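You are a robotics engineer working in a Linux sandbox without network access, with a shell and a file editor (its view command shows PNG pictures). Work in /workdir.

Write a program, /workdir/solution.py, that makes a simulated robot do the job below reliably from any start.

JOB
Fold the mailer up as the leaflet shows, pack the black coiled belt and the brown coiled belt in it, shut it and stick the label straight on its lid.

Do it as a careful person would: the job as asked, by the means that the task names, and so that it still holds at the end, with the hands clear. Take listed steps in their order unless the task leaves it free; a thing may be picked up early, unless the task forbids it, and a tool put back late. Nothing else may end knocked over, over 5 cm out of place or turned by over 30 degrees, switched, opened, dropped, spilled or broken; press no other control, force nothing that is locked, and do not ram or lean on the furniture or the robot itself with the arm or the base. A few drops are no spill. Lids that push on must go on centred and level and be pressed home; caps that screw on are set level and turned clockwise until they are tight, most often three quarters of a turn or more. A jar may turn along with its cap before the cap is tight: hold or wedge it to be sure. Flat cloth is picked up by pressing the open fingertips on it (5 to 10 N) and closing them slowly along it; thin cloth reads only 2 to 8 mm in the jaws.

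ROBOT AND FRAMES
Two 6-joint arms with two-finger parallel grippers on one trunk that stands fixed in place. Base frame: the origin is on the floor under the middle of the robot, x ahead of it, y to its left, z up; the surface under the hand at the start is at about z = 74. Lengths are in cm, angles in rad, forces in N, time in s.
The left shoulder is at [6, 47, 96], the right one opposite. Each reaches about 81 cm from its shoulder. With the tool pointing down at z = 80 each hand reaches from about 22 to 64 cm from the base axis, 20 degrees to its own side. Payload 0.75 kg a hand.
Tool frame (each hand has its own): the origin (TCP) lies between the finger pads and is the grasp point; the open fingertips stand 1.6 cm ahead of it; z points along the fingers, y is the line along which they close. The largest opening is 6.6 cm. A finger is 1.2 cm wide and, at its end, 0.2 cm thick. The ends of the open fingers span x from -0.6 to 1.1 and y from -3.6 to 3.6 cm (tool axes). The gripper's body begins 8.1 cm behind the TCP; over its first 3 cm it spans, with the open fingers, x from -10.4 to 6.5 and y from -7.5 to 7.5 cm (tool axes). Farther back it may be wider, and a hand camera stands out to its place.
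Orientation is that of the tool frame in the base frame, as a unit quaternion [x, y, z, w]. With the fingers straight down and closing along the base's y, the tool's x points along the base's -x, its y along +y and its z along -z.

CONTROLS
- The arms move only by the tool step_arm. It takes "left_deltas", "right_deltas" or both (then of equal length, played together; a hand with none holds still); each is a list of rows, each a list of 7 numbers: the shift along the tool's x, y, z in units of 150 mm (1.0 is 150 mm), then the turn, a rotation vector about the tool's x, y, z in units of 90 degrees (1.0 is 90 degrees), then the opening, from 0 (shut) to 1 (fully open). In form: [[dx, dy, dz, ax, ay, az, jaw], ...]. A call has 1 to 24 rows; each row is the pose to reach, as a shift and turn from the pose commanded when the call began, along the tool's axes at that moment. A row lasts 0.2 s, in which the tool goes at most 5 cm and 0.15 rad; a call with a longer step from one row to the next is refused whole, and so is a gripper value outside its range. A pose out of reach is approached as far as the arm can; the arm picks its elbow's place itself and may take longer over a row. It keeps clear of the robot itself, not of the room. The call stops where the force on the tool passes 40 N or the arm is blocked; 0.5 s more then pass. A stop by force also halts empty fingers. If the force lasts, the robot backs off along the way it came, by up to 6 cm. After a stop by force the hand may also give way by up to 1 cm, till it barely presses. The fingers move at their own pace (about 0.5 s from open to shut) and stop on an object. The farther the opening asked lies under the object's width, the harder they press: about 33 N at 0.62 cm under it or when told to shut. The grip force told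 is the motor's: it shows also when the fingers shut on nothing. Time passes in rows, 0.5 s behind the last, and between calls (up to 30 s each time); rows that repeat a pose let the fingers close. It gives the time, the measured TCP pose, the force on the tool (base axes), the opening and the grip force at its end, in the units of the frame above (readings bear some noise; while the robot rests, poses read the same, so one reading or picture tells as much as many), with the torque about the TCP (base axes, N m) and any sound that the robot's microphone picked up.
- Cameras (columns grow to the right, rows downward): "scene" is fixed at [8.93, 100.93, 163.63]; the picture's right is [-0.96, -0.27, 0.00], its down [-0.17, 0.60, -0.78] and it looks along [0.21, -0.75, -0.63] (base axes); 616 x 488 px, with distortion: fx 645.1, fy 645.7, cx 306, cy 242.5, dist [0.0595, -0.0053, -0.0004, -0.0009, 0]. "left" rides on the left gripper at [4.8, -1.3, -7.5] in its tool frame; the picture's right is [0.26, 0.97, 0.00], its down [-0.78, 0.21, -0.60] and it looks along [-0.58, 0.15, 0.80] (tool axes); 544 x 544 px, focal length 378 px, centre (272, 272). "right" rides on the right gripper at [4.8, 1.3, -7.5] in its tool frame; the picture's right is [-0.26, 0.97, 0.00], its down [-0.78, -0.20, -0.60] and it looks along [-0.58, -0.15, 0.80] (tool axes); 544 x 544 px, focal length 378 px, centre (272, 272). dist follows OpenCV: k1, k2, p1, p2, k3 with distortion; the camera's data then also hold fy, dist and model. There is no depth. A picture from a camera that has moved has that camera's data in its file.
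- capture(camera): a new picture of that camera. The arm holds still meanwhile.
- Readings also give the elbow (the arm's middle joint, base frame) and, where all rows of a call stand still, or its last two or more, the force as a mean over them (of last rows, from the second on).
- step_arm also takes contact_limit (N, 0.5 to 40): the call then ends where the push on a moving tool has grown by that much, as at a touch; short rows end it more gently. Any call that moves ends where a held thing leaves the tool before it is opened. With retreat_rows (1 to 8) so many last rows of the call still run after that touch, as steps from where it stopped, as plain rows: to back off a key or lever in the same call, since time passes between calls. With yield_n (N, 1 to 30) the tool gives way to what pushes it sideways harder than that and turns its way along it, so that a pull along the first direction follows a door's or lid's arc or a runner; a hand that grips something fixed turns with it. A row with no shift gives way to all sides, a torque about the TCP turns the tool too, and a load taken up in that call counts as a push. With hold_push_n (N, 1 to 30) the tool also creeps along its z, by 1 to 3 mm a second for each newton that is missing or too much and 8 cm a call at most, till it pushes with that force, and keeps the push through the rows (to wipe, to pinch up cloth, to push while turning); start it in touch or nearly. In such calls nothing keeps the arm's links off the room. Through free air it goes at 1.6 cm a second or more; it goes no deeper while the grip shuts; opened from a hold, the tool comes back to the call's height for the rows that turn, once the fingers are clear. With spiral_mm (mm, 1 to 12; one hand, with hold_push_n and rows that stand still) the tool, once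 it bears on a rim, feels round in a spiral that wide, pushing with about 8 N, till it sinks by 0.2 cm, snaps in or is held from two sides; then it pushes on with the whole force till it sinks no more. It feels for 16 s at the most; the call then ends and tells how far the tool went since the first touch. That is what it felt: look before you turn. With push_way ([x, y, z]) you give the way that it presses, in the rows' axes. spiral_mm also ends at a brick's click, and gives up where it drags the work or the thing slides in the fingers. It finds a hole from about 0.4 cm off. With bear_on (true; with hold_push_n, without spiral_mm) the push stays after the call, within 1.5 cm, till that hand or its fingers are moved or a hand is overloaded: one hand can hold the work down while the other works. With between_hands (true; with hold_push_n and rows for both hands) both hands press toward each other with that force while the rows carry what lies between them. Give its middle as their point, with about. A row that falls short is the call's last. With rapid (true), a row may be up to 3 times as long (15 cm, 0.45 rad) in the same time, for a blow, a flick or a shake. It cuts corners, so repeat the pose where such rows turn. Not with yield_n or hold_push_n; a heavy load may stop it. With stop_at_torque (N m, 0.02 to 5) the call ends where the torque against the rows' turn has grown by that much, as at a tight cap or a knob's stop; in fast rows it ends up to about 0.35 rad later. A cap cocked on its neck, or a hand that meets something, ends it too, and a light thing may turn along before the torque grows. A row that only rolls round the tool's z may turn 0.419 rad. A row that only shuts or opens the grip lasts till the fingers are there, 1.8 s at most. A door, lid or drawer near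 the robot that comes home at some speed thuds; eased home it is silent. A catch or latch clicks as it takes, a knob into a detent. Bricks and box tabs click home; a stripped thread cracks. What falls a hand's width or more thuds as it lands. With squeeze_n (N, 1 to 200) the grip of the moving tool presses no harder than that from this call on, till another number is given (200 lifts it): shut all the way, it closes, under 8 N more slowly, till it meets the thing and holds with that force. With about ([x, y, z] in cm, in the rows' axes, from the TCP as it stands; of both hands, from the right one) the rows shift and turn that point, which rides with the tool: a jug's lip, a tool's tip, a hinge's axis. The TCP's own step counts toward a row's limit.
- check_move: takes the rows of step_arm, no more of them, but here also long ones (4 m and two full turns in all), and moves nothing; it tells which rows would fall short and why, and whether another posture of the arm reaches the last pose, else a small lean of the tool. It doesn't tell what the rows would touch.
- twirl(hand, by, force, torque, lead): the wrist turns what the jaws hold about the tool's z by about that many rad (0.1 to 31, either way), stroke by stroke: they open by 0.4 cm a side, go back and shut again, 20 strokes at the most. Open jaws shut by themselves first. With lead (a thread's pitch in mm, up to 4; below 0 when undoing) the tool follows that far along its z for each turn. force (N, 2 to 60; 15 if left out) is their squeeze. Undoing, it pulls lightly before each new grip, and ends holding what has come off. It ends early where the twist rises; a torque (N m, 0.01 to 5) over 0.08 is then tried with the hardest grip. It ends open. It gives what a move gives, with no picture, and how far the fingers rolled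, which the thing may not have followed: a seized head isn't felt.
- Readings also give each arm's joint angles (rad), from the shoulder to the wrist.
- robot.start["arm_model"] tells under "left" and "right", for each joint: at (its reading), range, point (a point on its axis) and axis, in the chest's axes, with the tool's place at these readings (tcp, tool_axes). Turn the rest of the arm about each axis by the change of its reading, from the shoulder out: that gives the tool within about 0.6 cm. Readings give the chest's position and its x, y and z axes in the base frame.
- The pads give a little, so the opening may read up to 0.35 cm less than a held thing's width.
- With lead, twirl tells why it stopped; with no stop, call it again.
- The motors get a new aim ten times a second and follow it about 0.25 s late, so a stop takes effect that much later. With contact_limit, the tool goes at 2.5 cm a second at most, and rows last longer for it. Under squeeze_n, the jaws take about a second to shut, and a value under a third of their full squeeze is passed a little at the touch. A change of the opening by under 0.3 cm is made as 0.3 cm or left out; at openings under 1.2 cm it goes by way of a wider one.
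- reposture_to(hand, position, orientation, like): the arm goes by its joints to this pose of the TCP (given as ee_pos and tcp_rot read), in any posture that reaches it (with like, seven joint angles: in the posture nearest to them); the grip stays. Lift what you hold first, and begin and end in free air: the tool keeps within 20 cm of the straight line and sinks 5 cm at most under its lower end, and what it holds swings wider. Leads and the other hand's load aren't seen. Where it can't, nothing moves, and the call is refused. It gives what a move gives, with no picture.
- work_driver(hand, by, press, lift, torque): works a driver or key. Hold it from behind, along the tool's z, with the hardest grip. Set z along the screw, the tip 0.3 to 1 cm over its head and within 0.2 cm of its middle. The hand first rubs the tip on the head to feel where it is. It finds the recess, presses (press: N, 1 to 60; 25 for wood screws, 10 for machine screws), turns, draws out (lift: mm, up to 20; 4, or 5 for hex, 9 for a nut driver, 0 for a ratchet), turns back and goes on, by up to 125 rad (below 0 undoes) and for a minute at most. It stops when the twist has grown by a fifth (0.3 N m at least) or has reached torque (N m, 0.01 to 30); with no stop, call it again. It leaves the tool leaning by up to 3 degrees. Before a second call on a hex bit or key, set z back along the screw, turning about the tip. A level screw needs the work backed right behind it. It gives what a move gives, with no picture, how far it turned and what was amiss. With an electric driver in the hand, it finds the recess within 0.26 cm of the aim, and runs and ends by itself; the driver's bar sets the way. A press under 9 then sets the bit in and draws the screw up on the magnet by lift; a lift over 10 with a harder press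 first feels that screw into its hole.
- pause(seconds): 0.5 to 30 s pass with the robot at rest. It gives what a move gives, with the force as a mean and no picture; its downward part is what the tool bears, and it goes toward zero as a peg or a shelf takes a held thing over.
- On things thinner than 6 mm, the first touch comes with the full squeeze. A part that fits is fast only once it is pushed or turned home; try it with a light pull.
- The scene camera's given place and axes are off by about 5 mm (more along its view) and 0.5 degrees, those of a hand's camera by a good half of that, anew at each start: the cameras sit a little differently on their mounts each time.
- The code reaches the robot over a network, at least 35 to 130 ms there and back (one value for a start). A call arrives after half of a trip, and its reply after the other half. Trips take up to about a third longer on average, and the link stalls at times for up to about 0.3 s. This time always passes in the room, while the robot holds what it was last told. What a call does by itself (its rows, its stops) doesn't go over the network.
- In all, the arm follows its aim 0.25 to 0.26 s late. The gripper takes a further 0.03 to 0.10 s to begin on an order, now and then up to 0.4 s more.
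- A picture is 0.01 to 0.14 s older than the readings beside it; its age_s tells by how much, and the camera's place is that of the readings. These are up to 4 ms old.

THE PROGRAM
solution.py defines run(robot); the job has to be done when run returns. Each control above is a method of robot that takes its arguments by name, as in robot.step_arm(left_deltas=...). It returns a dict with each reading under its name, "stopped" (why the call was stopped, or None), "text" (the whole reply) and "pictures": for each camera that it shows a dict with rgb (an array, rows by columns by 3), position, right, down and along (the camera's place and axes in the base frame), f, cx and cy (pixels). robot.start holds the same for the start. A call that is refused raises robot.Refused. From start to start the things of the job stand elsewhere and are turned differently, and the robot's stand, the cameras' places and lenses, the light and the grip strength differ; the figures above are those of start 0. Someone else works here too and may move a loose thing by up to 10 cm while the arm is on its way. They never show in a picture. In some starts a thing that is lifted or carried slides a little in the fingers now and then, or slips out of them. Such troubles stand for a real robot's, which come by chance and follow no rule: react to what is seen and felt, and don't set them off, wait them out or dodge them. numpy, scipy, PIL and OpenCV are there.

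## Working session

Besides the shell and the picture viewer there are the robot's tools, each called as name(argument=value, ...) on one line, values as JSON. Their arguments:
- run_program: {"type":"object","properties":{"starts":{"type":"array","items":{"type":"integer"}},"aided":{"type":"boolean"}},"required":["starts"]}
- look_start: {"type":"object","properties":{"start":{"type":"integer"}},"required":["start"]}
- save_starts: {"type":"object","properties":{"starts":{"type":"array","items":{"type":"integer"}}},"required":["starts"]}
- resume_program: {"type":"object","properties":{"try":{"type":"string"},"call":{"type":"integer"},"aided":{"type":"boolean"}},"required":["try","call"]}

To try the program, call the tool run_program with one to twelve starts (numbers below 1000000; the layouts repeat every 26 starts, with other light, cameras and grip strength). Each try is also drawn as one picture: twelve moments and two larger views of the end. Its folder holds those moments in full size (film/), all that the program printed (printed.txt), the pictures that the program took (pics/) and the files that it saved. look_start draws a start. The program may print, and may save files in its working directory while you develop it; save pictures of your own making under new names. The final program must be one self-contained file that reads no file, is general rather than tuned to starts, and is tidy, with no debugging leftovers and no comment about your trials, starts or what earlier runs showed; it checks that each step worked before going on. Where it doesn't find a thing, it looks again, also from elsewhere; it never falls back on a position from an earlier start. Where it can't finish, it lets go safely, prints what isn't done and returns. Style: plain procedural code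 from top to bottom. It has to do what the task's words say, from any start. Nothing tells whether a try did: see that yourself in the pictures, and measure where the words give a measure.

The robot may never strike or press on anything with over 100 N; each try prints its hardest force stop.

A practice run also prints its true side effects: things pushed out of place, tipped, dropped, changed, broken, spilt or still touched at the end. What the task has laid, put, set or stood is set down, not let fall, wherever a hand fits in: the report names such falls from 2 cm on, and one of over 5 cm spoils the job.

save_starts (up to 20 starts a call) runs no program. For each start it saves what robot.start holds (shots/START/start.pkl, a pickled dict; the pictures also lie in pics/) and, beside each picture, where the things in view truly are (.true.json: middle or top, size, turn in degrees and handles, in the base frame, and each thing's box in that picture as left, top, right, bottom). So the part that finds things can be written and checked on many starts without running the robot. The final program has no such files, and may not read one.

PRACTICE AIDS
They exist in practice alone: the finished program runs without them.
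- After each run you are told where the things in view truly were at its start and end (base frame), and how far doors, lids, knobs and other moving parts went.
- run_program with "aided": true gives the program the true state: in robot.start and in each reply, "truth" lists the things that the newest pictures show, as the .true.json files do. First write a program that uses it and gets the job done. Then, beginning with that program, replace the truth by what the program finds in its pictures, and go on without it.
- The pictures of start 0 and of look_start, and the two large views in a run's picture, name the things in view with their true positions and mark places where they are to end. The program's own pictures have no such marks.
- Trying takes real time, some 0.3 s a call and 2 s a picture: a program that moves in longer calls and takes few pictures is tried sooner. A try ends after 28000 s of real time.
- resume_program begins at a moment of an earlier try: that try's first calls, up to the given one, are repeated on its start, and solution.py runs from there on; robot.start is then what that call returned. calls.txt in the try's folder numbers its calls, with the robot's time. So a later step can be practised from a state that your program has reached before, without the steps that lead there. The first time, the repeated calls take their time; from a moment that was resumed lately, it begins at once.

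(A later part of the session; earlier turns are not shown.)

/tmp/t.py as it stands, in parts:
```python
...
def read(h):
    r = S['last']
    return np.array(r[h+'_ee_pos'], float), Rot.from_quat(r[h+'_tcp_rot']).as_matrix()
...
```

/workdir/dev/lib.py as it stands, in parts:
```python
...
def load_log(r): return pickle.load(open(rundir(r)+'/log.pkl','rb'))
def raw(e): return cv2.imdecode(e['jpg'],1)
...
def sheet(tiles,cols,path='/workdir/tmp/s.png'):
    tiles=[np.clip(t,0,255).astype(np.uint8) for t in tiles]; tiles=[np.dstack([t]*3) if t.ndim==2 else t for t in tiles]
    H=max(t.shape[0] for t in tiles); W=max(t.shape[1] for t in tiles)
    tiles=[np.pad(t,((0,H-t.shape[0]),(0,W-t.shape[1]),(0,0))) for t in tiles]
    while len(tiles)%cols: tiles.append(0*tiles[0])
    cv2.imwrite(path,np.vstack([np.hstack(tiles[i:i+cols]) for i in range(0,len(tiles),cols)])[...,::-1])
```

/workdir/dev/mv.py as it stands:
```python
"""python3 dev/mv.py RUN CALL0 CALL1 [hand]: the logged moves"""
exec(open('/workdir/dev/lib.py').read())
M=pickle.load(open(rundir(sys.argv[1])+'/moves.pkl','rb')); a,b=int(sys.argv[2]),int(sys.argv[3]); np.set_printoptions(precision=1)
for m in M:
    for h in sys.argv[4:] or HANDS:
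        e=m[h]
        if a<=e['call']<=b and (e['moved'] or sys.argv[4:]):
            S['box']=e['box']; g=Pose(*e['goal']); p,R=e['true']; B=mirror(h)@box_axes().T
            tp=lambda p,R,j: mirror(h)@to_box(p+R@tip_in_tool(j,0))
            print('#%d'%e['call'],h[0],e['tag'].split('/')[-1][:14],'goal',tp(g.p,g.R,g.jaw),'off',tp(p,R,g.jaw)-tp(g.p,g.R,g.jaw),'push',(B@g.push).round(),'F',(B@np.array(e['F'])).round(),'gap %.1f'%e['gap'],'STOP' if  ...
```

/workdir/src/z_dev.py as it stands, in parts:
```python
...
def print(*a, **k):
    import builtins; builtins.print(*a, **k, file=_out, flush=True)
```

run_program(starts=[0,1,2,3,5,22], aided=true)

```text
start 0: the program crashed; ended at 519 s after 555 calls; force stops 0; side effects: pk box is still touched; picture: runs/074_start0/film.png
truly, at the start (base frame, cm): mailer middle [28.7, 4.7, 74.1], turned -110.0 degrees; coiled belt middle [27.4, 33.0, 74.9], turned -168.0 degrees; mailer inside top [29.1, 4.6, 74.3], turned -110.0 degrees; coiled belt middle [59.0, 10.9, 74.9], turned 33.0 degrees; label middle [38.0, -30.9, 81.5], turned -101.0 degrees; mailer right back ear middle [32.4, -8.1, 74.1], turned to 0.0 degrees (shut 90.0, open 0.0); mailer right lid wing middle [40.4, -10.1, 74.1], turned to 0.0 degrees (shut 90.0, open 0.0); mailer right outer wall middle [24.6, -6.3, 74.1], turned to -0.0 degrees (shut 90.0, open 0.0); mailer right wall top middle [23.5, -9.4, 74.1], turned to -0.0 degrees (shut 90.0, open 0.0); mailer right inner wall middle [22.4, -12.4, 74.1], turned to -0.0 degrees (shut 90.0, open 0.0); mailer back wall middle [36.3, 1.9, 74.1], turned to -0.0 degrees (shut 90.0, open 0.0); mailer lid middle [43.8, -0.9, 74.1], turned to -0.0 degrees (shut 90.0, open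 0.0); mailer left outer wall middle [32.9, 15.8, 74.1], turned to -0.0 degrees (shut 90.0, open 0.0); mailer left wall top middle [34.0, 18.8, 74.1], turned to -0.0 degrees (shut 90.0, open 0.0); mailer left front ear middle [25.0, 17.6, 74.1], turned to -0.0 degrees (shut 90.0, open 0.0); mailer left inner wall middle [35.1, 21.8, 74.1], turned to -0.0 degrees (shut 90.0, open 0.0)
truly, at the end (base frame, cm): mailer middle [28.8, 4.6, 74.1], turned -110.0 degrees; coiled belt middle [27.4, 33.0, 74.9], turned -168.0 degrees; mailer inside top [29.2, 4.4, 74.3], turned -110.0 degrees; coiled belt middle [54.8, 30.3, 74.9], turned 33.0 degrees; label middle [38.0, -30.9, 81.5], turned -101.0 degrees; mailer right outer wall middle [24.7, -6.5, 74.1], turned to 0.0 degrees (shut 90.0, open 0.0); mailer front wall middle [21.2, 7.4, 74.1], turned to 0.0 degrees (shut 90.0, open 0.0); mailer right front ear middle [17.6, -2.8, 74.1], turned to 0.0 degrees (shut 90.0, open 0.0); mailer back wall middle [36.4, 1.7, 74.1], turned to -0.0 degrees (shut 90.0, open 0.0); mailer right back ear middle [32.5, -8.3, 74.1], turned to 0.0 degrees (shut 90.0, open 0.0); mailer right inner wall middle [22.5, -12.6, 74.1], turned to 0.0 degrees (shut 90.0, open 0.0); mailer left outer wall middle [32.9, 15.6, 74.1], turned to -0.0 degrees (shut 90.0, open 0.0); mailer left front ear middle [25.1, 17.4, 74.2], turned to 0.0 degrees (shut 90.0, open 0.0); mailer left back ear middle [40.0, 11.9, 74.2], turned to -0.0 degrees (shut 90.0, open 0.0); mailer lid middle [43.8, -1.0, 74.1], turned to 0.0 degrees (shut 90.0, open 0.0); mailer right lid wing middle [40.5, -10.2, 74.1], turned to 0.0 degrees (shut 90.0, open 0.0)
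truly, parts that move: mailer right back ear turns from 90 (shut) to 0 (open) degrees: 0 at the start, 0 to 0 on the way, 0 at the end; mailer right lid wing turns from 90 (shut) to 0 (open) degrees: 0 at the start, 0 to 0 on the way, 0 at the end; mailer right outer wall turns from 90 (shut) to 0 (open) degrees: -0 at the start, -0 to -0 on the way, 0 at the end; mailer right wall top turns from 90 (shut) to 0 (open) degrees: -0 at the start, -0 to -0 on the way, -0 at the end; mailer right inner wall turns from 90 (shut) to 0 (open) degrees: -0 at the start, -0 to -0 on the way, 0 at the end; mailer back wall turns from 90 (shut) to 0 (open) degrees: -0 at the start, -0 to -0 on the way, -0 at the end; mailer lid turns from 90 (shut) to 0 (open) degrees: -0 at the start, -0 to -0 on the way, 0 at the end; mailer left outer wall turns from 90 (shut) to 0 (open) degrees: -0 at the start, -0 to -0 on the way, -0 at the end
step, options)
  File "solution.py", line 243, in go_on
    move(step, 0, options, **{h: path[1:] for h, path in paths.items()})
    ~~~~^^^^^^^^^^^^^^^^^^^^^^^^^^^^^^^^^^^^^^^^^^^^^^^^^^^^^^^^^^^^^^^^
  File "solution.py", line 228, in move
    return go_on(cut, {h: path[first + played - 1:] for h, path in paths.items()}, idle, step, options)
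  File "solution.py", line 243, in go_on
    move(step, 0, options, **{h: path[1:] for h, path in paths.items()})
    ~~~~^^^^^^^^^^^^^^^^^^^^^^^^^^^^^^^^^^^^^^^^^^^^^^^^^^^^^^^^^^^^^^^^
  File "solution.py", line 226, in move
    cut, played = send({h: path[first:first + 24] for h, path in paths.items()}, options or {})
                  ~~~~^^^^^^^^^^^^^^^^^^^^^^^^^^^^^^^^^^^^^^^^^^^^^^^^^^^^^^^^^^^^^^^^^^^^^^^^^
  File "solution.py", line 1862, in send
    out = _send(paths, options); reply = S['reply']
  File "solution.py", line 193, in send
    reply = S['reply'] = S['robot'].step_arm(**rows, **options)
                         ~~~~~~~~~~~~~~~~~~~^^^^^^^^^^^^^^^^^^^
  File "solution.py", line 1848, in step_arm
    def step_arm(s, **k): return s._note(s.r.step_arm(**k))
                                         ~~~~~~~~~~~~^^^^^
    ~~~~~~~~~^^^^^^^^^^^^^^^^^^^^^^^^^^^^^^^^^^^^^^^^^^^^^^^^^^^^^^^^^^^^^^^^^^^^^^^^^^^^^^^^^^^^
    for chunk in iterable:
                 ^^^^^^^^
    yield from _iterencode_dict(o, _current_indent_level)
    yield from chunks
    yield from chunks
    yield from chunks
    yield buf + _floatstr(value)
                ~~~~~~~~~^^^^^^^
RecursionError: maximum recursion depth exceeded

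start 1: the program ran to its end; ended at 355 s after 176 calls; force stops 2, the hardest at 43 N; side effects: pk box is still touched; pk box back is still touched; pk box left inner is still touched; picture: runs/074_start1/film.png
truly, at the start (base frame, cm): mailer middle [37.0, -4.6, 74.1], turned -124.0 degrees; coiled belt middle [55.3, 24.9, 74.9], turned 30.0 degrees; mailer inside top [37.3, -4.8, 74.3], turned -124.0 degrees; coiled belt middle [30.1, 36.6, 74.9], turned -123.0 degrees; label middle [43.9, -31.5, 81.5], turned -128.0 degrees; mailer left front ear middle [36.3, 8.8, 74.1], turned to -0.0 degrees (shut 90.0, open 0.0); mailer left inner wall middle [47.1, 10.6, 74.1], turned to -0.0 degrees (shut 90.0, open 0.0); mailer left wall top middle [45.4, 8.0, 74.1], turned to -0.0 degrees (shut 90.0, open 0.0); mailer left outer wall middle [43.5, 5.2, 74.1], turned to -0.0 degrees (shut 90.0, open 0.0); coiled belt middle [43.4, 30.8, 74.9], turned -130.0 degrees; mailer front wall middle [30.3, -0.1, 74.1], turned to 0.0 degrees (shut 90.0, open 0.0); mailer left back ear middle [49.6, 0.0, 74.1], turned to 0.0 degrees (shut 90.0, open 0.0); mailer right outer wall middle [30.5, -14.4, 74.1], turned to -0.0 degrees (shut 90.0, open 0.0); mailer right wall top middle [28.7, -17.2, 74.1], turned to -0.0 degrees (shut 90.0, open 0.0); mailer right back ear middle [37.7, -17.9, 74.1], turned to 0.0 degrees (shut 90.0, open 0.0); mailer right inner wall middle [26.9, -19.8, 74.1], turned to -0.0 degrees (shut 90.0, open 0.0)
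truly, at the end (base frame, cm): mailer middle [33.7, 6.1, 74.2], turned -127.0 degrees; coiled belt middle [55.3, 24.9, 74.9], turned 30.0 degrees; mailer inside top [34.0, 5.9, 74.3], turned -127.0 degrees; coiled belt middle [30.1, 36.6, 74.9], turned -123.0 degrees; label middle [43.9, -31.5, 81.5], turned -128.0 degrees; mailer left wall top middle [42.7, 18.2, 74.1], turned to -0.1 degrees (shut 90.0, open 0.0); mailer left outer wall middle [40.7, 15.6, 74.2], turned to 0.0 degrees (shut 90.0, open 0.0); mailer back wall middle [40.2, 1.3, 74.1], turned to -0.0 degrees (shut 90.0, open 0.0); mailer left inner wall middle [44.6, 20.8, 74.1], turned to 0.1 degrees (shut 90.0, open 0.0); mailer right back ear middle [33.7, -7.3, 74.2], turned to 0.1 degrees (shut 90.0, open 0.0); mailer left back ear middle [46.4, 9.9, 75.0], turned to 21.1 degrees (shut 90.0, open 0.0); mailer lid middle [46.6, -3.4, 74.1], turned to 0.0 degrees (shut 90.0, open 0.0); mailer left front ear middle [33.7, 19.5, 74.2], turned to 0.0 degrees (shut 90.0, open 0.0); mailer right lid wing middle [40.7, -11.4, 74.2], turned to 0.1 degrees (shut 90.0, open 0.0); mailer right outer wall middle [26.7, -3.4, 74.2], turned to 0.0 degrees (shut 90.0, open 0.0); mailer right wall top middle [24.7, -6.0, 74.2], turned to -0.0 degrees (shut 90.0, open 0.0)
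truly, parts that move: mailer left front ear turns from 90 (shut) to 0 (open) degrees: -0 at the start, -0 to -0 on the way, 0 at the end; mailer left inner wall turns from 90 (shut) to 0 (open) degrees: -0 at the start, -0 to 0.5 on the way, 0.1 at the end; mailer left wall top turns from 90 (shut) to 0 (open) degrees: -0 at the start, -0.6 to -0 on the way, -0.1 at the end; mailer left outer wall turns from 90 (shut) to 0 (open) degrees: -0 at the start, -0 to 0.1 on the way, 0 at the end; mailer front wall turns from 90 (shut) to 0 (open) degrees: 0 at the start, 0 to 0 on the way, 0 at the end; mailer left back ear turns from 90 (shut) to 0 (open) degrees: 0 at the start, 0 to 48 on the way, 21.1 at the end; mailer right outer wall turns from 90 (shut) to 0 (open) degrees: -0 at the start, -0 to -0 on the way, 0 at the end; mailer right wall top turns from 90 (shut) to 0 (open) degrees: -0 at the start, -0 to -0 on the way, -0 at the end

start 2: the program ran to its end; ended at 1557 s after 648 calls; force stops 1, the hardest at 40 N; side effects: none; picture: runs/074_start2/film.png
truly, at the start (base frame, cm): mailer middle [25.0, 2.1, 74.1], turned -92.0 degrees; coiled belt middle [50.4, 24.0, 74.9], turned 82.0 degrees; mailer inside top [25.4, 2.1, 74.3], turned -92.0 degrees; coiled belt middle [40.7, 21.7, 74.9], turned 128.0 degrees; label middle [32.5, -27.9, 81.5], turned -67.0 degrees; mailer right back ear middle [32.6, -8.9, 74.1], turned to 0.0 degrees (shut 90.0, open 0.0); mailer right lid wing middle [40.7, -8.2, 74.1], turned to 0.0 degrees (shut 90.0, open 0.0); mailer back wall middle [33.1, 1.9, 74.1], turned to -0.0 degrees (shut 90.0, open 0.0); mailer right outer wall middle [24.6, -9.7, 74.1], turned to -0.0 degrees (shut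 90.0, open 0.0); mailer left back ear middle [33.3, 12.6, 74.1], turned to 0.0 degrees (shut 90.0, open 0.0); mailer left lid wing middle [41.4, 11.4, 74.1], turned to 0.0 degrees (shut 90.0, open 0.0); mailer right wall top middle [24.5, -13.0, 74.1], turned to -0.0 degrees (shut 90.0, open 0.0); mailer lid middle [41.0, 1.6, 74.1], turned to -0.0 degrees (shut 90.0, open 0.0); mailer right inner wall middle [24.4, -16.2, 74.1], turned to -0.0 degrees (shut 90.0, open 0.0); label feeder middle [36.4, -26.2, 77.7], turned -67.0 degrees; mailer left inner wall middle [25.6, 20.4, 74.1], turned to -0.0 degrees (shut 90.0, open 0.0)
truly, at the end (base frame, cm): mailer middle [39.6, 10.9, 74.1], turned -82.0 degrees; coiled belt middle [39.8, 14.7, 75.2], turned -165.0 degrees; label middle [32.5, -27.9, 81.5], turned -67.0 degrees; mailer left lid wing middle [38.4, 18.1, 81.5], turned to 99.1 degrees (shut 90.0, open 0.0); mailer left wall top middle [38.4, 19.3, 80.1], turned to 85.8 degrees (shut 90.0, open 0.0); mailer left outer wall middle [38.4, 19.6, 77.1], turned to 89.5 degrees (shut 90.0, open 0.0); mailer left inner wall middle [38.5, 18.9, 77.2], turned to 93.4 degrees (shut 90.0, open 0.0); coiled belt middle [38.4, 35.8, 74.9], turned -130.0 degrees; mailer tuck flap middle [34.4, 10.1, 86.2], turned to 41.8 degrees (shut 90.0, open 0.0); mailer lid middle [40.8, 11.0, 83.2], turned to 50.4 degrees (shut 90.0, open 0.0); mailer front wall middle [34.5, 10.1, 77.1], turned to 90.4 degrees (shut 90.0, open 0.0); mailer back wall middle [44.7, 11.6, 77.1], turned to 90.7 degrees (shut 90.0, open 0.0); label feeder middle [36.4, -26.2, 77.7], turned -67.0 degrees; mailer leaflet middle [69.0, 9.0, 87.3], turned -99.0 degrees
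truly, parts that move: mailer right back ear turns from 90 (shut) to 0 (open) degrees: 0 at the start, -16.4 to 153 on the way, 89.5 at the end; mailer right lid wing turns from 90 (shut) to 0 (open) degrees: 0 at the start, -2.7 to 167.2 on the way, 99.3 at the end; mailer back wall turns from 90 (shut) to 0 (open) degrees: -0 at the start, -0 to 143.5 on the way, 90.7 at the end; mailer right outer wall turns from 90 (shut) to 0 (open) degrees: -0 at the start, -0.1 to 90.5 on the way, 89.6 at the end; mailer left back ear turns from 90 (shut) to 0 (open) degrees: 0 at the start, -65.8 to 148.6 on the way, 89.5 at the end; mailer left lid wing turns from 90 (shut) to 0 (open) degrees: 0 at the start, 0 to 166.9 on the way, 99.1 at the end; mailer right wall top turns from 90 (shut) to 0 (open) degrees: -0 at the start, -0 to 99.3 on the way, 84.5 at the end; mailer lid turns from 90 (shut) to 0 (open) degrees: -0 at the start, -9.4 to 86.5 on the way, 50.4 at the end

start 3: the program ran to its end; ended at 218 s after 111 calls; force stops 1, the hardest at 40 N; side effects: pk box is still touched; pk box back is still touched; picture: runs/074_start3/film.png
truly, at the start (base frame, cm): mailer middle [34.5, -0.2, 74.1], turned -122.0 degrees; coiled belt middle [57.8, 29.9, 74.9], turned -177.0 degrees; mailer inside top [34.8, -0.4, 74.3], turned -122.0 degrees; coiled belt middle [34.8, 22.9, 74.9], turned 113.0 degrees; label middle [34.4, -30.5, 81.5], turned -71.0 degrees; coiled belt middle [43.4, 35.8, 74.9], turned -130.0 degrees; mailer left inner wall middle [44.1, 15.4, 74.1], turned to -0.0 degrees (shut 90.0, open 0.0); mailer left front ear middle [33.4, 13.2, 74.1], turned to -0.0 degrees (shut 90.0, open 0.0); mailer left wall top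 middle [42.4, 12.7, 74.1], turned to -0.0 degrees (shut 90.0, open 0.0); mailer right outer wall middle [28.3, -10.2, 74.1], turned to -0.0 degrees (shut 90.0, open 0.0); mailer left outer wall middle [40.7, 9.9, 74.1], turned to -0.0 degrees (shut 90.0, open 0.0); mailer right wall top middle [26.5, -13.0, 74.1], turned to -0.0 degrees (shut 90.0, open 0.0); mailer right front ear middle [22.1, -5.1, 74.1], turned to -0.0 degrees (shut 90.0, open 0.0); mailer right inner wall middle [24.8, -15.7, 74.1], turned to -0.0 degrees (shut 90.0, open 0.0); mailer right back ear middle [35.6, -13.5, 74.1], turned to 0.0 degrees (shut 90.0, open 0.0); mailer front wall middle [27.6, 4.1, 74.1], turned to 0.0 degrees (shut 90.0, open 0.0)
truly, at the end (base frame, cm): mailer middle [35.8, 3.1, 74.2], turned -120.0 degrees; coiled belt middle [57.8, 29.9, 74.9], turned -177.0 degrees; mailer inside top [36.1, 2.9, 74.3], turned -120.0 degrees; coiled belt middle [31.9, 32.2, 74.9], turned 113.0 degrees; label middle [34.4, -30.5, 81.5], turned -71.0 degrees; mailer back wall middle [42.8, -1.0, 74.1], turned to -0.0 degrees (shut 90.0, open 0.0); mailer left wall top middle [43.3, 16.1, 74.2], turned to -0.3 degrees (shut 90.0, open 0.0); mailer left outer wall middle [41.7, 13.3, 74.2], turned to 0.0 degrees (shut 90.0, open 0.0); mailer right back ear middle [37.3, -10.2, 74.2], turned to 0.0 degrees (shut 90.0, open 0.0); mailer left inner wall middle [44.9, 18.9, 74.2], turned to 0.3 degrees (shut 90.0, open 0.0); mailer left back ear middle [48.0, 8.4, 74.2], turned to 0.0 degrees (shut 90.0, open 0.0); mailer lid middle [49.7, -4.9, 74.2], turned to 0.0 degrees (shut 90.0, open 0.0); mailer right outer wall middle [29.9, -7.2, 74.2], turned to 0.0 degrees (shut 90.0, open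 0.0); mailer right lid wing middle [44.8, -13.5, 74.2], turned to 0.0 degrees (shut 90.0, open 0.0); mailer left front ear middle [34.2, 16.3, 74.2], turned to 0.0 degrees (shut 90.0, open 0.0); mailer right wall top middle [28.3, -10.0, 74.2], turned to -0.0 degrees (shut 90.0, open 0.0)
truly, parts that move: mailer left inner wall turns from 90 (shut) to 0 (open) degrees: -0 at the start, -0 to 0.3 on the way, 0.3 at the end; mailer left front ear turns from 90 (shut) to 0 (open) degrees: -0 at the start, -0 to -0 on the way, 0 at the end; mailer left wall top turns from 90 (shut) to 0 (open) degrees: -0 at the start, -0.3 to -0 on the way, -0.3 at the end; mailer right outer wall turns from 90 (shut) to 0 (open) degrees: -0 at the start, -0 to -0 on the way, 0 at the end; mailer left outer wall turns from 90 (shut) to 0 (open) degrees: -0 at the start, -0 to -0 on the way, 0 at the end; mailer right wall top turns from 90 (shut) to 0 (open) degrees: -0 at the start, -0 to -0 on the way, -0 at the end; mailer right front ear turns from 90 (shut) to 0 (open) degrees: -0 at the start, -0 to -0 on the way, 0 at the end; mailer right inner wall turns from 90 (shut) to 0 (open) degrees: -0 at the start, -0 to -0 on the way, 0 at the end

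start 5: the program ran to its end; ended at 932 s after 380 calls; force stops 0; side effects: none; picture: runs/074_start5/film.png
truly, at the start (base frame, cm): mailer middle [34.6, -2.6, 74.1], turned -73.0 degrees; coiled belt middle [48.4, 22.2, 74.9], turned 87.0 degrees; mailer inside top [35.0, -2.4, 74.3], turned -73.0 degrees; coiled belt middle [68.5, 34.0, 74.9], turned 136.0 degrees; label middle [54.5, -35.3, 81.5], turned -95.0 degrees; mailer right outer wall middle [38.0, -13.9, 74.1], turned to -0.0 degrees (shut 90.0, open 0.0); mailer right wall top middle [38.9, -17.0, 74.1], turned to -0.0 degrees (shut 90.0, open 0.0); mailer right back ear middle [45.3, -10.6, 74.1], turned to 0.0 degrees (shut 90.0, open 0.0); mailer right inner wall middle [39.8, -20.1, 74.1], turned to -0.0 degrees (shut 90.0, open 0.0); mailer left inner wall middle [29.3, 15.0, 74.1], turned to -0.0 degrees (shut 90.0, open 0.0); mailer right front ear middle [30.0, -15.1, 74.1], turned to -0.0 degrees (shut 90.0, open 0.0); mailer left back ear middle [39.1, 10.0, 74.1], turned to 0.0 degrees (shut 90.0, open 0.0); mailer left wall top middle [30.2, 11.9, 74.1], turned to -0.0 degrees (shut 90.0, open 0.0); mailer left outer wall middle [31.2, 8.7, 74.1], turned to -0.0 degrees (shut 90.0, open 0.0); mailer left lid wing middle [47.1, 11.5, 74.1], turned to 0.0 degrees (shut 90.0, open 0.0); mailer back wall middle [42.3, -0.2, 74.1], turned to -0.0 degrees (shut 90.0, open 0.0)
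truly, at the end (base frame, cm): mailer middle [39.8, -9.7, 74.1], turned -104.0 degrees; coiled belt middle [37.4, 32.0, 74.9], turned 86.0 degrees; mailer inside top [40.2, -9.7, 74.3], turned -104.0 degrees; coiled belt middle [68.5, 34.0, 74.9], turned 136.0 degrees; label middle [54.5, -35.3, 81.5], turned -95.0 degrees; mailer left lid wing middle [50.7, -2.1, 84.4], turned to 0.1 degrees (shut 90.0, open 0.0); mailer left inner wall middle [44.1, 8.1, 74.3], turned to 1.0 degrees (shut 90.0, open 0.0); mailer left wall top middle [43.4, 5.0, 74.2], turned to 0.9 degrees (shut 90.0, open 0.0); mailer left front ear middle [38.4, -0.2, 77.4], turned to 80.8 degrees (shut 90.0, open 0.0); mailer left back ear middle [45.7, -2.2, 77.5], turned to 86.7 degrees (shut 90.0, open 0.0); mailer left outer wall middle [42.6, 1.8, 74.2], turned to 0.0 degrees (shut 90.0, open 0.0); mailer tuck flap middle [50.8, -12.3, 91.6], turned to -0.0 degrees (shut 90.0, open 0.0); mailer lid middle [48.3, -11.7, 84.4], turned to -0.2 degrees (shut 90.0, open 0.0); mailer front wall middle [34.2, -8.3, 77.0], turned to 78.0 degrees (shut 90.0, open 0.0); mailer back wall middle [45.8, -11.1, 77.0], turned to 70.7 degrees (shut 90.0, open 0.0); coiled belt middle [48.4, 30.8, 74.9], turned -130.0 degrees
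truly, parts that move: mailer right outer wall turns from 90 (shut) to 0 (open) degrees: -0 at the start, -0 to 0.2 on the way, 0.1 at the end; mailer right wall top turns from 90 (shut) to 0 (open) degrees: -0 at the start, -0 to -0 on the way, -0 at the end; mailer right back ear turns from 90 (shut) to 0 (open) degrees: 0 at the start, -10 to 0.1 on the way, -1.1 at the end; mailer right inner wall turns from 90 (shut) to 0 (open) degrees: -0 at the start, -0 to -0 on the way, -0 at the end; mailer left inner wall turns from 90 (shut) to 0 (open) degrees: -0 at the start, -0 to 1.4 on the way, 1 at the end; mailer right front ear turns from 90 (shut) to 0 (open) degrees: -0 at the start, -0 to 0.2 on the way, 0.2 at the end; mailer left back ear turns from 90 (shut) to 0 (open) degrees: 0 at the start, -65.2 to 146.9 on the way, 86.7 at the end; mailer left wall top turns from 90 (shut) to 0 (open) degrees: -0 at the start, -0 to 3.6 on the way, 0.9 at the end

start 22: the program ran to its end; ended at 1088 s after 455 calls; force stops 1, the hardest at 40 N; side effects: none; picture: runs/074_start22/film.png
truly, at the start (base frame, cm): mailer middle [35.8, 5.5, 74.1], turned -59.0 degrees; coiled belt middle [27.1, 32.4, 74.9], turned -81.0 degrees; mailer inside top [36.2, 5.7, 74.3], turned -59.0 degrees; coiled belt middle [55.5, 34.0, 74.9], turned 162.0 degrees; label middle [29.9, -32.8, 81.5], turned -90.0 degrees; mailer front wall middle [28.9, 1.2, 74.1], turned to 0.0 degrees (shut 90.0, open 0.0); mailer right front ear middle [34.6, -7.9, 74.1], turned to -0.0 degrees (shut 90.0, open 0.0); mailer right outer wall middle [42.0, -4.6, 74.1], turned to -0.0 degrees (shut 90.0, open 0.0); mailer left front ear middle [23.4, 10.5, 74.1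], turned to -0.0 degrees (shut 90.0, open 0.0); mailer right wall top middle [43.7, -7.4, 74.1], turned to -0.0 degrees (shut 90.0, open 0.0); mailer right inner wall middle [45.4, -10.1, 74.1], turned to -0.0 degrees (shut 90.0, open 0.0); mailer left outer wall middle [29.7, 15.5, 74.1], turned to -0.0 degrees (shut 90.0, open 0.0); mailer back wall middle [42.7, 9.7, 74.1], turned to -0.0 degrees (shut 90.0, open 0.0); mailer right back ear middle [48.2, 0.4, 74.1], turned to 0.0 degrees (shut 90.0, open 0.0); mailer left wall top middle [28.0, 18.3, 74.1], turned to -0.0 degrees (shut 90.0, open 0.0); mailer left back ear middle [37.0, 18.8, 74.1], turned to 0.0 degrees (shut 90.0, open 0.0)
truly, at the end (base frame, cm): mailer middle [43.4, 6.9, 74.1], turned -80.0 degrees; coiled belt middle [27.1, 32.5, 74.9], turned -82.0 degrees; mailer inside top [43.7, 6.9, 74.3], turned -80.0 degrees; coiled belt middle [55.5, 34.0, 74.9], turned 162.0 degrees; label middle [29.9, -32.8, 81.5], turned -90.0 degrees; mailer left lid wing middle [46.5, 17.5, 85.1], turned to 1.3 degrees (shut 90.0, open 0.0); mailer left wall top middle [41.8, 15.3, 80.0], turned to 91.1 degrees (shut 90.0, open 0.0); mailer left outer wall middle [41.8, 15.6, 77.1], turned to 89.5 degrees (shut 90.0, open 0.0); mailer left inner wall middle [41.9, 14.9, 77.2], turned to 88.2 degrees (shut 90.0, open 0.0); mailer tuck flap middle [48.3, 7.8, 92.6], turned to -0.0 degrees (shut 90.0, open 0.0); coiled belt middle [43.4, 35.8, 74.9], turned -130.0 degrees; mailer lid middle [48.4, 7.8, 85.0], turned to -0.3 degrees (shut 90.0, open 0.0); label feeder middle [34.2, -32.8, 77.7], turned -90.0 degrees; mailer front wall middle [38.3, 5.9, 77.1], turned to 89.4 degrees (shut 90.0, open 0.0); mailer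 back wall middle [48.4, 7.8, 77.1], turned to 90.5 degrees (shut 90.0, open 0.0); mailer right lid wing middle [50.2, -1.9, 85.1], turned to -1.3 degrees (shut 90.0, open 0.0)
truly, parts that move: mailer front wall turns from 90 (shut) to 0 (open) degrees: 0 at the start, 0 to 141.1 on the way, 89.4 at the end; mailer right front ear turns from 90 (shut) to 0 (open) degrees: -0 at the start, -13 to 140.7 on the way, 83.1 at the end; mailer right outer wall turns from 90 (shut) to 0 (open) degrees: -0 at the start, -0.2 to 90.5 on the way, 34 at the end; mailer left front ear turns from 90 (shut) to 0 (open) degrees: -0 at the start, -13 to 139.8 on the way, 89.4 at the end; mailer right wall top turns from 90 (shut) to 0 (open) degrees: -0 at the start, -0.1 to 117.9 on the way, 65.8 at the end; mailer right inner wall turns from 90 (shut) to 0 (open) degrees: -0 at the start, -0.2 to 87.3 on the way, 24.8 at the end; mailer left outer wall turns from 90 (shut) to 0 (open) degrees: -0 at the start, -1.1 to 90.9 on the way, 89.5 at the end; mailer back wall turns from 90 (shut) to 0 (open) degrees: -0 at the start, -0 to 143.7 on the way, 90.5 at the end
```

```bash
cd /workdir; cat tmp/alldry.txt | cut -c1-200; for k in 0 1 3; do echo == $k; uniq -c runs/074_start$k/out.txt | cut -c5-170 | head -14; done
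```

```text
0 
1 
2 ROr lift_side_wall/scoop/touch_down 0.50 x1
3 
4 
5 
6 
7 
8 
9 
10 
11 
12 
13 
14 
15 SLr stick_label/peel_label -0.01 x1
16 
17 
18 SLr stick_label/peel_label -0.01 x1
19 
20 
21 
22 
23 
24 
25 SLl press_label/touch_down/travel -0.21 x4
== 0
  1     calibrate/calibrate calibrated 0.45
  1   >> pick_up_back_wall ('left',) [34.6  6.5  3.6] 0.14
  1     raise_back_wall/drag drag left [-1.5, -4.5, 0.28] 0.0
  1   ** drag/hold t=140 left hand out of reach, approach : row 1 (row 1: the arm would meet the robot's body; short by 0.5 cm and
  1   ** drag/hold t=141 left hand out of reach, approach : row 1 (row 1: the arm would meet the robot's body; short by 1.1 cm and
  2   ** drag/hold t=142 left hand out of reach, approach : row 1 (row 1: the arm would meet the robot's body; short by 1.1 cm and
  1   ** drag/hold t=143 left hand out of reach, approach : row 1 (row 1: the arm would meet the robot's body; short by 1.1 cm and
  1   ** drag/hold t=144 left hand out of reach, approach : row 1 (row 1: the arm would meet the robot's body; short by 1.1 cm and
  1   ** drag/hold t=145 left hand out of reach, approach : row 1 (row 1: the arm would meet the robot's body; short by 1.1 cm and
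  2   ** drag/hold t=146 left hand out of reach, approach : row 1 (row 1: the arm would meet the robot's body; short by 1.1 cm and
  1   ** drag/hold t=147 left hand out of reach, approach : row 1 (row 1: the arm would meet the robot's body; short by 1.1 cm and
  1   ** drag/hold t=148 left hand out of reach, approach : row 1 (row 1: the arm would meet the robot's body; short by 1.1 cm and
  2   ** drag/hold t=149 left hand out of reach, approach : row 1 (row 1: the arm would meet the robot's body; short by 1.1 cm and
  1   ** drag/hold t=150 left hand out of reach, approach : row 1 (row 1: the arm would meet the robot's body; short by 1.1 cm and
== 1
  1     calibrate/calibrate calibrated 0.56
  1   >> pick_up_back_wall ('left',) [31.6  5.4 -1.1] 0.0
  1     raise_back_wall/drag drag right [-1.5, 4.5, 0.28] 0.0
  1 raise_back_wall t=106 #59 moved [  3.4  -4.6 -32.1] |  
  1   >> pick_up_back_wall ('left',) [31.   6.8 -5.1] 0.02
  1     raise_back_wall/drag drag left [-1.5, -4.5, 0.28] 0.0
  1 raise_back_wall t=134 #72 moved [  2.3  -4.1 -30.1] |  
  1   >> pick_up_back_wall ('left',) [30.3  4.7 -3.1] 0.0
  1     raise_back_wall/drag drag left [-1.5, -4.5, 0.28] 0.0
  1 raise_back_wall t=164 #85 moved [  2.7  -2.4 -31.1] |  
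  1     pick_up_back_wall/pry pry 0.6 11.25 -1.16
  1   ** touch_down/travel t=185 left hand out of reach, approach : row 7 (row 7: joint 2 at its end (1 is at the shoulder); short by 0.6 
  1 Trying to raise the back wall: row 7 (row 7: joint 2 at its end (1 is at the shoulder); short by 0.6 cm and 0.052 rad)
  1 back_off t=203 #105 moved [-0.1 -0.3 -1. ] |  
== 3
  1     calibrate/calibrate calibrated 0.57
  1   >> pick_up_back_wall ('left',) [33.5  4.7  4.2] 0.0
  1     raise_back_wall/drag drag left [-1.5, 0, 0.28] 0.0
  1 raise_back_wall t=136 #70 moved [ -0.5  -3.6 -36.1] |  
  1   >> pick_up_back_wall ('left',) [34.   5.1  4.2] 0.0
  1     raise_back_wall/drag drag left [-1.5, -4.5, 0.28] 0.0
  1 raise_back_wall t=166 #84 moved [  0.   -3.5 -35.1] |  
  1   >> pick_up_back_wall ('left',) [34.   6.6  1.2] 0.03
  1     raise_back_wall/drag drag left [-1.5, -4.5, 0.28] 0.0
  1 raise_back_wall t=194 #97 moved [  0.9  -3.6 -31.1] |  
  1     pick_up_back_wall/pry pry 0.6 11.25 -0.83
  1   ** touch_down/travel t=214 left hand out of reach, approach : row 8 (row 8: joint 2 at its end (1 is at the shoulder); short by 1.3 
  1 Trying to raise the back wall: row 8 (row 8: joint 2 at its end (1 is at the shoulder); short by 1.3 cm and 0.105 rad)
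  1   ** park/travel t=217 stopped in row 4 (left hand) : the force on the tool passed its limit at 40 N (the readings are from 
```

```bash
cd /workdir; for k in 2 5 22; do echo == $k; sed 's/ moved \[[-0. ]*\]//; s/(the readings are.*//; s/  */ /g; s/the force on the tool passed its limit/FORCE/' runs/074_start$k/out.txt | uniq | cut -c1-150; done
```

```text
== 2
 calibrate/calibrate calibrated 0.61
 ** move_belt/travel t=122 stopped in row 1 (left hand) : the held thing left the tool; the commanded pose is now the measured o
Trying to put the black belt aside: a belt has slipped from the fingers
clear_belts_away/back_off t=140 #75 | 
 pick_up_back_wall/pry pry -0.05 45.0 0.12
 >> crease_back_wall ('left',) [45.2 7.2 -5.4] 0.04
raise_back_wall t=236 #117 moved [-0.7 -0.1 -6. ] | lbe=24 
raise_back_wall t=262 #125 moved [ 0.1 -0.6 -1. ] | 
 pry_front_wall/pry pry -0.18 55.0 -1.39
stand_front_wall t=294 #144 moved [ 0.2 -0.1 0. ] | front=9 
stand_front_wall t=333 #158 moved [ 0.6 0. -4. ] | front=82 
 >> overfold_back_wall ('left',) [40.4 5.4 -0.3] 0.0
 stand_back_wall/drag drag left [-1.5, 4.5, 0.28] 0.0
stand_back_wall t=367 #172 moved [ 1.2 0.4 -9. ] | back=52 
stand_back_wall t=409 #184 moved [ -1.2 1.5 -12. ] | lbe=-11 
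 >> fold_ears ('left',) [44.4 5.3 -5.3] 0.0
 build_side/drag drag left [-1.5, 4.5, 0.28] 0.43
build_side t=444 #199 moved [-0.5 -0.4 -7. ] | back=80 
 >> fold_ears ('left',) [42.9 4.9 -4.3] 0.0
 build_side/drag drag left [-1.5, 4.5, 0.28] 0.04
build_side t=482 #214 moved [ 0.8 0. -7. ] | 
 >> fold_ears ('left',) [43.7 4.9 -3.3] 0.0
 build_side/drag drag left [-1.5, 4.5, 0.28] 0.04
build_side t=520 #229 moved [ 0. 0. -8.] | 
build_side t=573 #249 moved [ 0.1 -0.1 0. ] | front=72 back=69 lfe=83 rbe=-5 
build_side t=592 #258 moved [ 0.1 -0.1 -2. ] | front=82 
 >> right_back_wall ('left',) [41.9 4.7 -1.3] 0.0
 build_side/drag drag left [1.5, 0, 0.28] 0.01
build_side t=635 #274 moved [ 1.3 0.4 -9. ] | 
 >> right_back_wall ('left',) [41.2 5.1 -2.3] 0.0
 build_side/drag drag left [1.5, 0, 0.28] 0.01
build_side t=672 #289 moved [ 1.1 0.3 -6. ] | 
 >> right_back_wall ('left',) [42.3 4.4 -0.3] 0.0
 build_side/drag drag left [1.5, 0, 0.28] 0.01
build_side t=708 #304 moved [ 0.6 0.1 -7. ] | 
build_side t=733 #317 moved [0.1 0.1 0. ] | 
 lift_side_wall/pry pry 0.07 50.0 -0.93
build_side t=779 #339 moved [-0.1 -0.3 0. ] | li=20 
 ** build_side/roll_side_wall t=799 heard : click
build_side t=812 #353 moved [-0.1 0.1 0. ] | front=88 back=88 li=98 
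build_side/take_over t=840 #364 moved [0. 0.2 0. ] | lfe=89 lt=82 
 >> fold_ears ('right',) [33.8 13.6 8.7] 0.0
build_side t=867 #373 moved [0.4 0. 1. ] | 
build_side t=918 #390 moved [-0.1 0.1 0. ] | 
 >> lift_side_wall ('right',) [37.1 11.7 17.7] 0.04
build_side t=941 #398 moved [-0.2 0. -1. ] | rfe=78 
 lift_side_wall/pry pry 0.03 50.0 -0.75
build_side t=995 #422 moved [0.1 0. 0. ] | rfe=84 
 ** build_side/roll_side_wall t=1015 heard : click
build_side t=1029 #436 moved [-0.1 0. 0. ] | rt=82 ri=98 
fold_lid_flaps t=1068 #448 moved [0.1 0.1 0. ] | lid=-1 tuck=67 
 >> fold_wing ('right',) [37. 10.8 12.6] 0.0
fold_lid_flaps t=1092 #456 moved [0. 0. 1.] | 
fold_lid_flaps t=1128 #467 moved [0.1 0. 0. ] | rw=100 
fold_lid_flaps/take_over t=1149 #475 moved [ 0.1 -0.3 0. ] | rfe=90 
fold_lid_flaps t=1188 #487 moved [ 0. -0.1 0. ] | lw=99 
make_room_to_finish t=1204 #493 | 
pack_belts/pack_belt t=1248 #511 | 
pack_belts/pack_belt t=1292 #530 | 
 peek swung front=90 lid=31 tuck=52 lw=99 lt=86 rfe=89 rbe=90 rw=99 ro=90 rt=83 ri=97 F [ 5. 6.61 28.4 ] gap 6.65
 peek bent front=90 lid=36 tuck=99 lw=99 lt=86 rfe=89 rbe=90 rw=99 ro=90 rt=83 ri=97 F [-1.22 4.31 14.5 ] gap 5.27
 peek in front=90 lid=54 tuck=95 lw=99 lt=86 rfe=89 rbe=89 rw=99 ro=90 rt=83 ri=97 F [-4.29 6.08 16.3 ] gap 5.41
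 ** shut_mailer/swing_lid t=1326 stopped in row 10 (left hand) : FORCE at 40 N 
 ** shut_mailer/swing_lid t=1327 stopped in row 2 (left hand) : the held thing left the tool; the commanded pose is now the measured o
Trying to shut the lid: stopped in row 10 (left hand): FORCE at 40 N 
shut_lid/back_off t=1351 #556 moved [ 2.2 0. -2. ] | lid=37 tuck=47 
 peek swung front=90 lid=55 tuck=53 lw=99 lt=86 rfe=89 rbe=89 rw=99 ro=90 rt=84 ri=95 F [ 1.67 -0.34 3.5 ] gap 6.6
 peek bent front=90 lid=62 tuck=94 lw=99 lt=86 rfe=89 rbe=89 rw=99 ro=90 rt=84 ri=95 F [-3.22 2.2 4.7 ] gap 2.6
 peek in front=90 lid=74 tuck=86 lw=99 lt=86 rfe=89 rbe=89 rw=99 ro=90 rt=84 ri=95 F [-3.22 -0.77 4.9 ] gap 2.65
shut_lid/shut_mailer t=1397 #577 moved [ 0.1 -0.1 -1. ] | lid=47 tuck=43 lw=99 rw=99 ri=95 
Trying to shut the lid: swing lid did not work
shut_lid/back_off t=1418 #586 moved [ 0. 0.1 -1. ] | 
 peek swung front=90 lid=56 tuck=44 lw=99 lt=86 rfe=90 rbe=90 rw=99 ro=90 rt=84 ri=95 F [ 1.49 -0.76 3.3 ] gap 6.6
 peek bent front=90 lid=64 tuck=90 lw=99 lt=86 rfe=89 rbe=89 rw=99 ro=90 rt=84 ri=95 F [-2.69 2.08 2.8 ] gap 2.48
 peek in front=90 lid=74 tuck=85 lw=99 lt=86 rfe=89 rbe=89 rw=99 ro=90 rt=84 ri=95 F [-2.78 -0.85 3.9 ] gap 2.81
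shut_lid/shut_mailer t=1467 #608 moved [0.1 0.2 0. ] | lid=49 tuck=43 lw=99 rw=99 
Trying to shut the lid: swing lid did not work
shut_lid/back_off t=1488 #617 | 
 peek swung front=90 lid=55 tuck=43 lw=99 lt=86 rfe=90 rbe=90 rw=99 ro=90 rt=84 ri=95 F [ 1.44 -1.06 3.3 ] gap 6.6
 peek bent front=90 lid=64 tuck=88 lw=99 lt=86 rfe=89 rbe=89 rw=99 ro=90 rt=84 ri=95 F [-2.66 1.67 2.7 ] gap 2.71
 peek in front=90 lid=75 tuck=83 lw=99 lt=86 rfe=89 rbe=89 rw=99 ro=90 rt=84 ri=95 F [-3.13 -1.09 4.3 ] gap 2.71
shut_lid/shut_mailer t=1536 #639 moved [ 0.2 0.3 -1. ] | lid=50 tuck=42 lw=99 rw=99 
Trying to shut the lid: swing lid did not work
shut_lid/back_off t=1557 #648 moved [0. 0.1 0. ] | 
TROUBLE could not shut the lid
== 5
 calibrate/calibrate calibrated 0.49
Trying to put the black belt aside: missed the black belt
clear_belts_away/back_off t=117 #60 | 
 >> pick_up_back_wall ('left',) stay 1.07
 pick_up_back_wall/pry pry -0.19 45.0 -0.03
 >> crease_back_wall ('left',) [41.9 0.6 -7.6] 0.06
raise_back_wall t=215 #100 moved [-0.1 -0.5 0.1] | 
raise_back_wall t=241 #108 moved [ 0. -0.3 -1. ] | lbe=28 
 pry_front_wall/pry pry -0.23 66.0 -0.6
stand_front_wall t=273 #127 moved [ 0.2 -0.2 -1. ] | 
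stand_front_wall t=310 #140 moved [ 1.2 0.1 -8. ] | front=78 
 >> overfold_back_wall ('left',) [38.2 -0.3 -5.5] 0.0
 stand_back_wall/drag drag right [-1.5, 4.5, 0.28] 0.0
stand_back_wall t=343 #154 moved [ 2.1 -0.5 -8. ] | 
 >> overfold_back_wall ('left',) [38.3 0.2 -5.5] 0.0
 stand_back_wall/drag drag left [-1.5, 4.5, 0.28] 0.0
stand_back_wall t=383 #169 moved [ 0.6 0.1 -6. ] | 
stand_back_wall t=426 #181 moved [ -2.5 2.6 -17. ] | lbe=-14 
 >> fold_ears ('left',) [37.4 -2.1 -8.4] 0.0
 build_side/drag drag left [-1.5, 4.5, 0.28] 0.11
build_side t=466 #196 moved [ 0.8 0.6 -13.1] | back=77 
 >> fold_ears ('left',) [36.2 -3.5 -9.5] 0.0
 build_side/drag drag left [-1.5, 4.5, 0.28] 0.0
build_side t=506 #211 moved [ 1.6 0.7 -9. ] | front=73 
 >> fold_ears ('left',) [37.8 -1.8 -6.5] 0.0
 build_side/drag drag left [-1.5, 4.5, 0.28] 0.0
build_side t=546 #226 moved [ -0.2 -0.5 -12. ] | 
build_side t=603 #246 moved [-0.1 -0.2 0. ] | front=69 back=69 lfe=81 
build_side t=623 #255 moved [ 0.1 -0.1 -1. ] | front=78 
Trying to lock the left wall: right front wall did not work
back_off t=645 #264 | 
 >> right_front_wall ('left',) [39.6 -2.6 -7.5] 0.0
 build_side/drag drag right [-1.5, 0, 0.28] 0.0
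build_side t=680 #279 moved [ -1.5 0.4 -11. ] | 
 >> right_front_wall ('left',) [ 37.1 -5.2 -10.5] 0.0
 build_side/drag drag right [-1.5, 0, 0.28] 0.0
build_side t=712 #293 moved [ 0.2 0.3 -6. ] | 
 >> right_front_wall ('left',) [39.3 -9.9 3.6] 0.0
 build_side/drag drag right [-1.5, 0, 0.28] 0.0
build_side t=750 #308 moved [ 0. 1. -15.1] | 
build_side t=788 #323 moved [-0.1 -0.2 -1. ] | front=78 
Trying to lock the left wall: right front wall did not work
back_off t=810 #332 moved [ 0. -0.1 0. ] | 
build_side t=849 #347 moved [ 0. -0.1 -1. ] | front=78 
Trying to lock the left wall: right front wall did not work
back_off t=870 #356 | 
build_side t=909 #371 moved [-0.1 -0.2 -1. ] | front=78 
Trying to lock the left wall: right front wall did not work
back_off t=931 #380 | 
TROUBLE could not lock the left wall
== 22
 calibrate/calibrate calibrated 0.6
 >> pick_up_back_wall ('left',) [31.1 6.2 2.9] 0.0
 raise_back_wall/drag drag left [-1.5, 0, 0.28] 0.0
raise_back_wall t=108 #58 moved [ 1.1 1.2 23.1] | 
 >> pick_up_back_wall ('left',) [31.2 6.4 -2.1] 0.0
 raise_back_wall/drag drag left [-1.5, -4.5, 0.28] 0.0
raise_back_wall t=134 #71 moved [-0.7 1.5 25.1] | 
 >> pick_up_back_wall ('left',) [31.5 6.9 2.9] 0.0
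 raise_back_wall/drag drag left [-1.5, -4.5, 0.28] 0.0
raise_back_wall t=162 #84 moved [-1.2 1.1 19.1] | 
 pick_up_back_wall/pry pry -0.29 45.0 0.04
 >> crease_back_wall ('left',) [44.3 5. -6.1] 0.03
raise_back_wall t=232 #116 moved [ 0.2 -0.7 2.1] | 
raise_back_wall t=256 #124 moved [ 0.3 -0.5 1. ] | lbe=25 
 pry_front_wall/pry pry 0.02 66.0 -0.35
stand_front_wall t=288 #143 moved [ 0. -0.3 0. ] | front=28 
stand_front_wall t=324 #156 moved [ 0.2 0.1 -2. ] | 
 >> overfold_back_wall ('left',) [42. 3.6 -1. ] 0.0
 stand_back_wall/drag drag left [-1.5, 4.5, 0.28] 0.0
stand_back_wall t=357 #170 moved [ 0.8 0.4 -0. ] | 
stand_back_wall t=408 #184 moved [-1.3 1. -6. ] | lbe=-20 
build_side t=462 #204 moved [-0.1 -0.3 -1. ] | front=73 back=71 lfe=82 rbe=-6 
build_side t=480 #213 | 
 >> right_back_wall ('left',) [39.4 2.7 -4. ] 0.0
 build_side/drag drag left [1.5, 0, 0.28] 0.01
build_side t=522 #229 moved [ 1.7 1.1 -4. ] | 
 >> right_back_wall ('left',) [40.1 5.8 -0. ] 0.0
 build_side/drag drag left [1.5, 0, 0.28] 0.01
build_side t=560 #244 moved [ 0.1 -0.5 -5. ] | 
build_side t=587 #257 moved [-0.1 -0.1 0. ] | 
 lift_side_wall/pry pry 0.04 50.0 -0.62
build_side t=634 #279 moved [ 0.1 -0.1 -1. ] | li=15 
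 ** build_side/roll_side_wall t=653 heard : click
build_side t=670 #293 moved [0. 0. 1.] | front=88 back=88 li=96 
build_side/take_over t=698 #304 | lfe=89 lbe=89 lt=83 
build_side t=751 #322 moved [0. 0.1 1. ] | rfe=83 
 >> lift_side_wall ('right',) [42.2 5.2 8. ] 0.0
build_side t=774 #330 moved [ 0. 0.1 -1. ] | 
 lift_side_wall/pry pry 0.08 50.0 -0.84
build_side t=828 #354 moved [0.1 0.1 1. ] | ri=15 
build_side t=862 #368 moved [-0.2 0. -1. ] | rt=58 
Trying to lock the right wall: roll side wall did not work
back_off t=884 #377 moved [ 0.3 -0.1 0. ] | 
build_side/take_over t=908 #386 moved [0. 0.1 0. ] | 
 ** build_side/roll_side_wall t=926 stopped in row 5 (right hand) : FORCE at 40 N 
Trying to lock the right wall: stopped in row 5 (right hand): FORCE at 40 N 
back_off t=955 #403 moved [1. 0.7 2. ] | lt=91 li=88 
build_side/take_over t=979 #412 moved [0. 0.1 0. ] | rfe=83 ri=25 
build_side t=1012 #425 moved [0.2 0.1 1. ] | ri=25 
Trying to lock the right wall: roll side wall did not work
back_off t=1033 #434 moved [0. 0.1 0. ] | 
build_side/take_over t=1058 #443 moved [-0.1 0.2 0. ] | 
Trying to lock the right wall: row 8 steps farther than a row can; nothing moved
back_off t=1088 #454 moved [0.2 0. 0. ] | 
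TROUBLE could not lock the right wall
```

```bash
cd /workdir; cat > dev/pics.py <<'E'
"""python3 dev/pics.py RUN CALL... : logged pictures at or before these calls"""
exec(open('/workdir/dev/lib.py').read())
L=load_log(sys.argv[1]); tiles=[]
for c in sys.argv[2:]:
    e=[e for e in L if e['call']<=int(c)][-1]; im=raw(e).copy(); im=np.uint8(255*(im/255.)**0.8)
    cv2.putText(im,'%d %s'%(e['call'],e['tag'][-30:]),(4,16),0,0.5,(255,255,0),1); tiles.append(cv2.resize(im,(420,420),interpolation=cv2.INTER_AREA))
sheet(tiles,min(3,len(tiles)))
E
python3 - <<'E'
exec(open('/workdir/dev/lib.py').read())
L=load_log('074_start2'); print([(e['call'],e['tag'].split('/')[-1][:6]) for e in L if 485<e['call']<580])
E
python3 dev/mv.py 074_start2 531 548; python3 dev/pics.py 074_start2 528 530 541 543 545 556
```

```text
[(487, 'fold_l'), (491, 'make_r'), (493, 'make_r'), (495, 'sight_'), (497, 'pick_u'), (508, 'pack_b'), (511, 'pack_b'), (514, 'sight_'), (516, 'pick_u'), (527, 'pack_b'), (530, 'pack_b'), (540, 'swing_'), (542, 'swing_'), (544, 'swing_'), (554, 'back_o'), (556, 'back_o'), (565, 'swing_'), (567, 'swing_'), (569, 'swing_'), (574, 'shut_m'), (577, 'shut_m')]
#531 l travel goal [-4.2 27.4 25.3] off [-0.1  0.1 -0.2] push [0. 0. 0.] F [ 2. -0. -3.] gap 6.4 
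#532 r travel goal [-0.4 16.7 14.9] off [-0.3  0.  -0.3] push [0. 0. 0.] F [-4.  2.  1.] gap 0.0 
#533 r travel goal [-0.   8.1  9.6] off [ 0.1  0.2 -0.2] push [0. 0. 0.] F [-4.  4.  2.] gap 0.0 
#534 r touch_down goal [-0.   8.1  7.8] off [-0.   0.2 -0.4] push [0. 0. 0.] F [ 1. -1.  4.] gap 0.0 
#535 r touch_down goal [-0.   8.1  6.2] off [ 0.   0.1 -0. ] push [0. 0. 0.] F [-1.  2.  5.] gap 0.0 
#536 r hold goal [-0.   8.1  6.2] off [0.  0.2 0. ] push [  0.   0. -20.] F [-3.  1. 24.] gap 0.0 
#537 l travel goal [ 3.5  3.5 20. ] off [-0.3  0.2 -0.1] push [0. 0. 0.] F [-3.  4. -0.] gap 6.4 
#538 l swing_lid goal [ 3.5  3.5 14. ] off [-0.2  0.2 -0.1] push [0. 0. 0.] F [ 1. -1.  3.] gap 6.4 
#539 l swing_lid goal [-4.2  3.5 12.1] off [1.8 0.2 1.2] push [-3.  0. -3.] F [ 5.  7. 28.] gap 6.7 
#541 l swing_lid goal [-2.2  3.5 10.4] off [0.2 0.1 0.4] push [-2. -0. -3.] F [-1.  4. 14.] gap 5.3 
#543 l swing_lid goal [-3.1  3.5  8.4] off [0.1 0.  0.4] push [-2. -0. -4.] F [-4.  6. 16.] gap 5.4 
#545 l swing_lid goal [-4.5  3.1  9.4] off [0. 0. 0.] push [0. 0. 0.] F [-1. -2.  5.] gap 6.0 STOP
#546 r swing_lid goal [0.3 8.4 6.4] off [0. 0. 0.] push [0. 0. 0.] F [-1.  0.  0.] gap 0.0 STOP
#547 r swing_lid goal [-0.   8.1  6.2] off [0.3 0.3 0.2] push [  0.   0. -20.] F [ 5. -2. 21.] gap 0.0 
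#548 l back_off goal [-5.4  4.  12.1] off [ 0.1 -0.  -0.1] push [0. 0. 0.] F [ 2. -5. -2.] gap 4.4 
```

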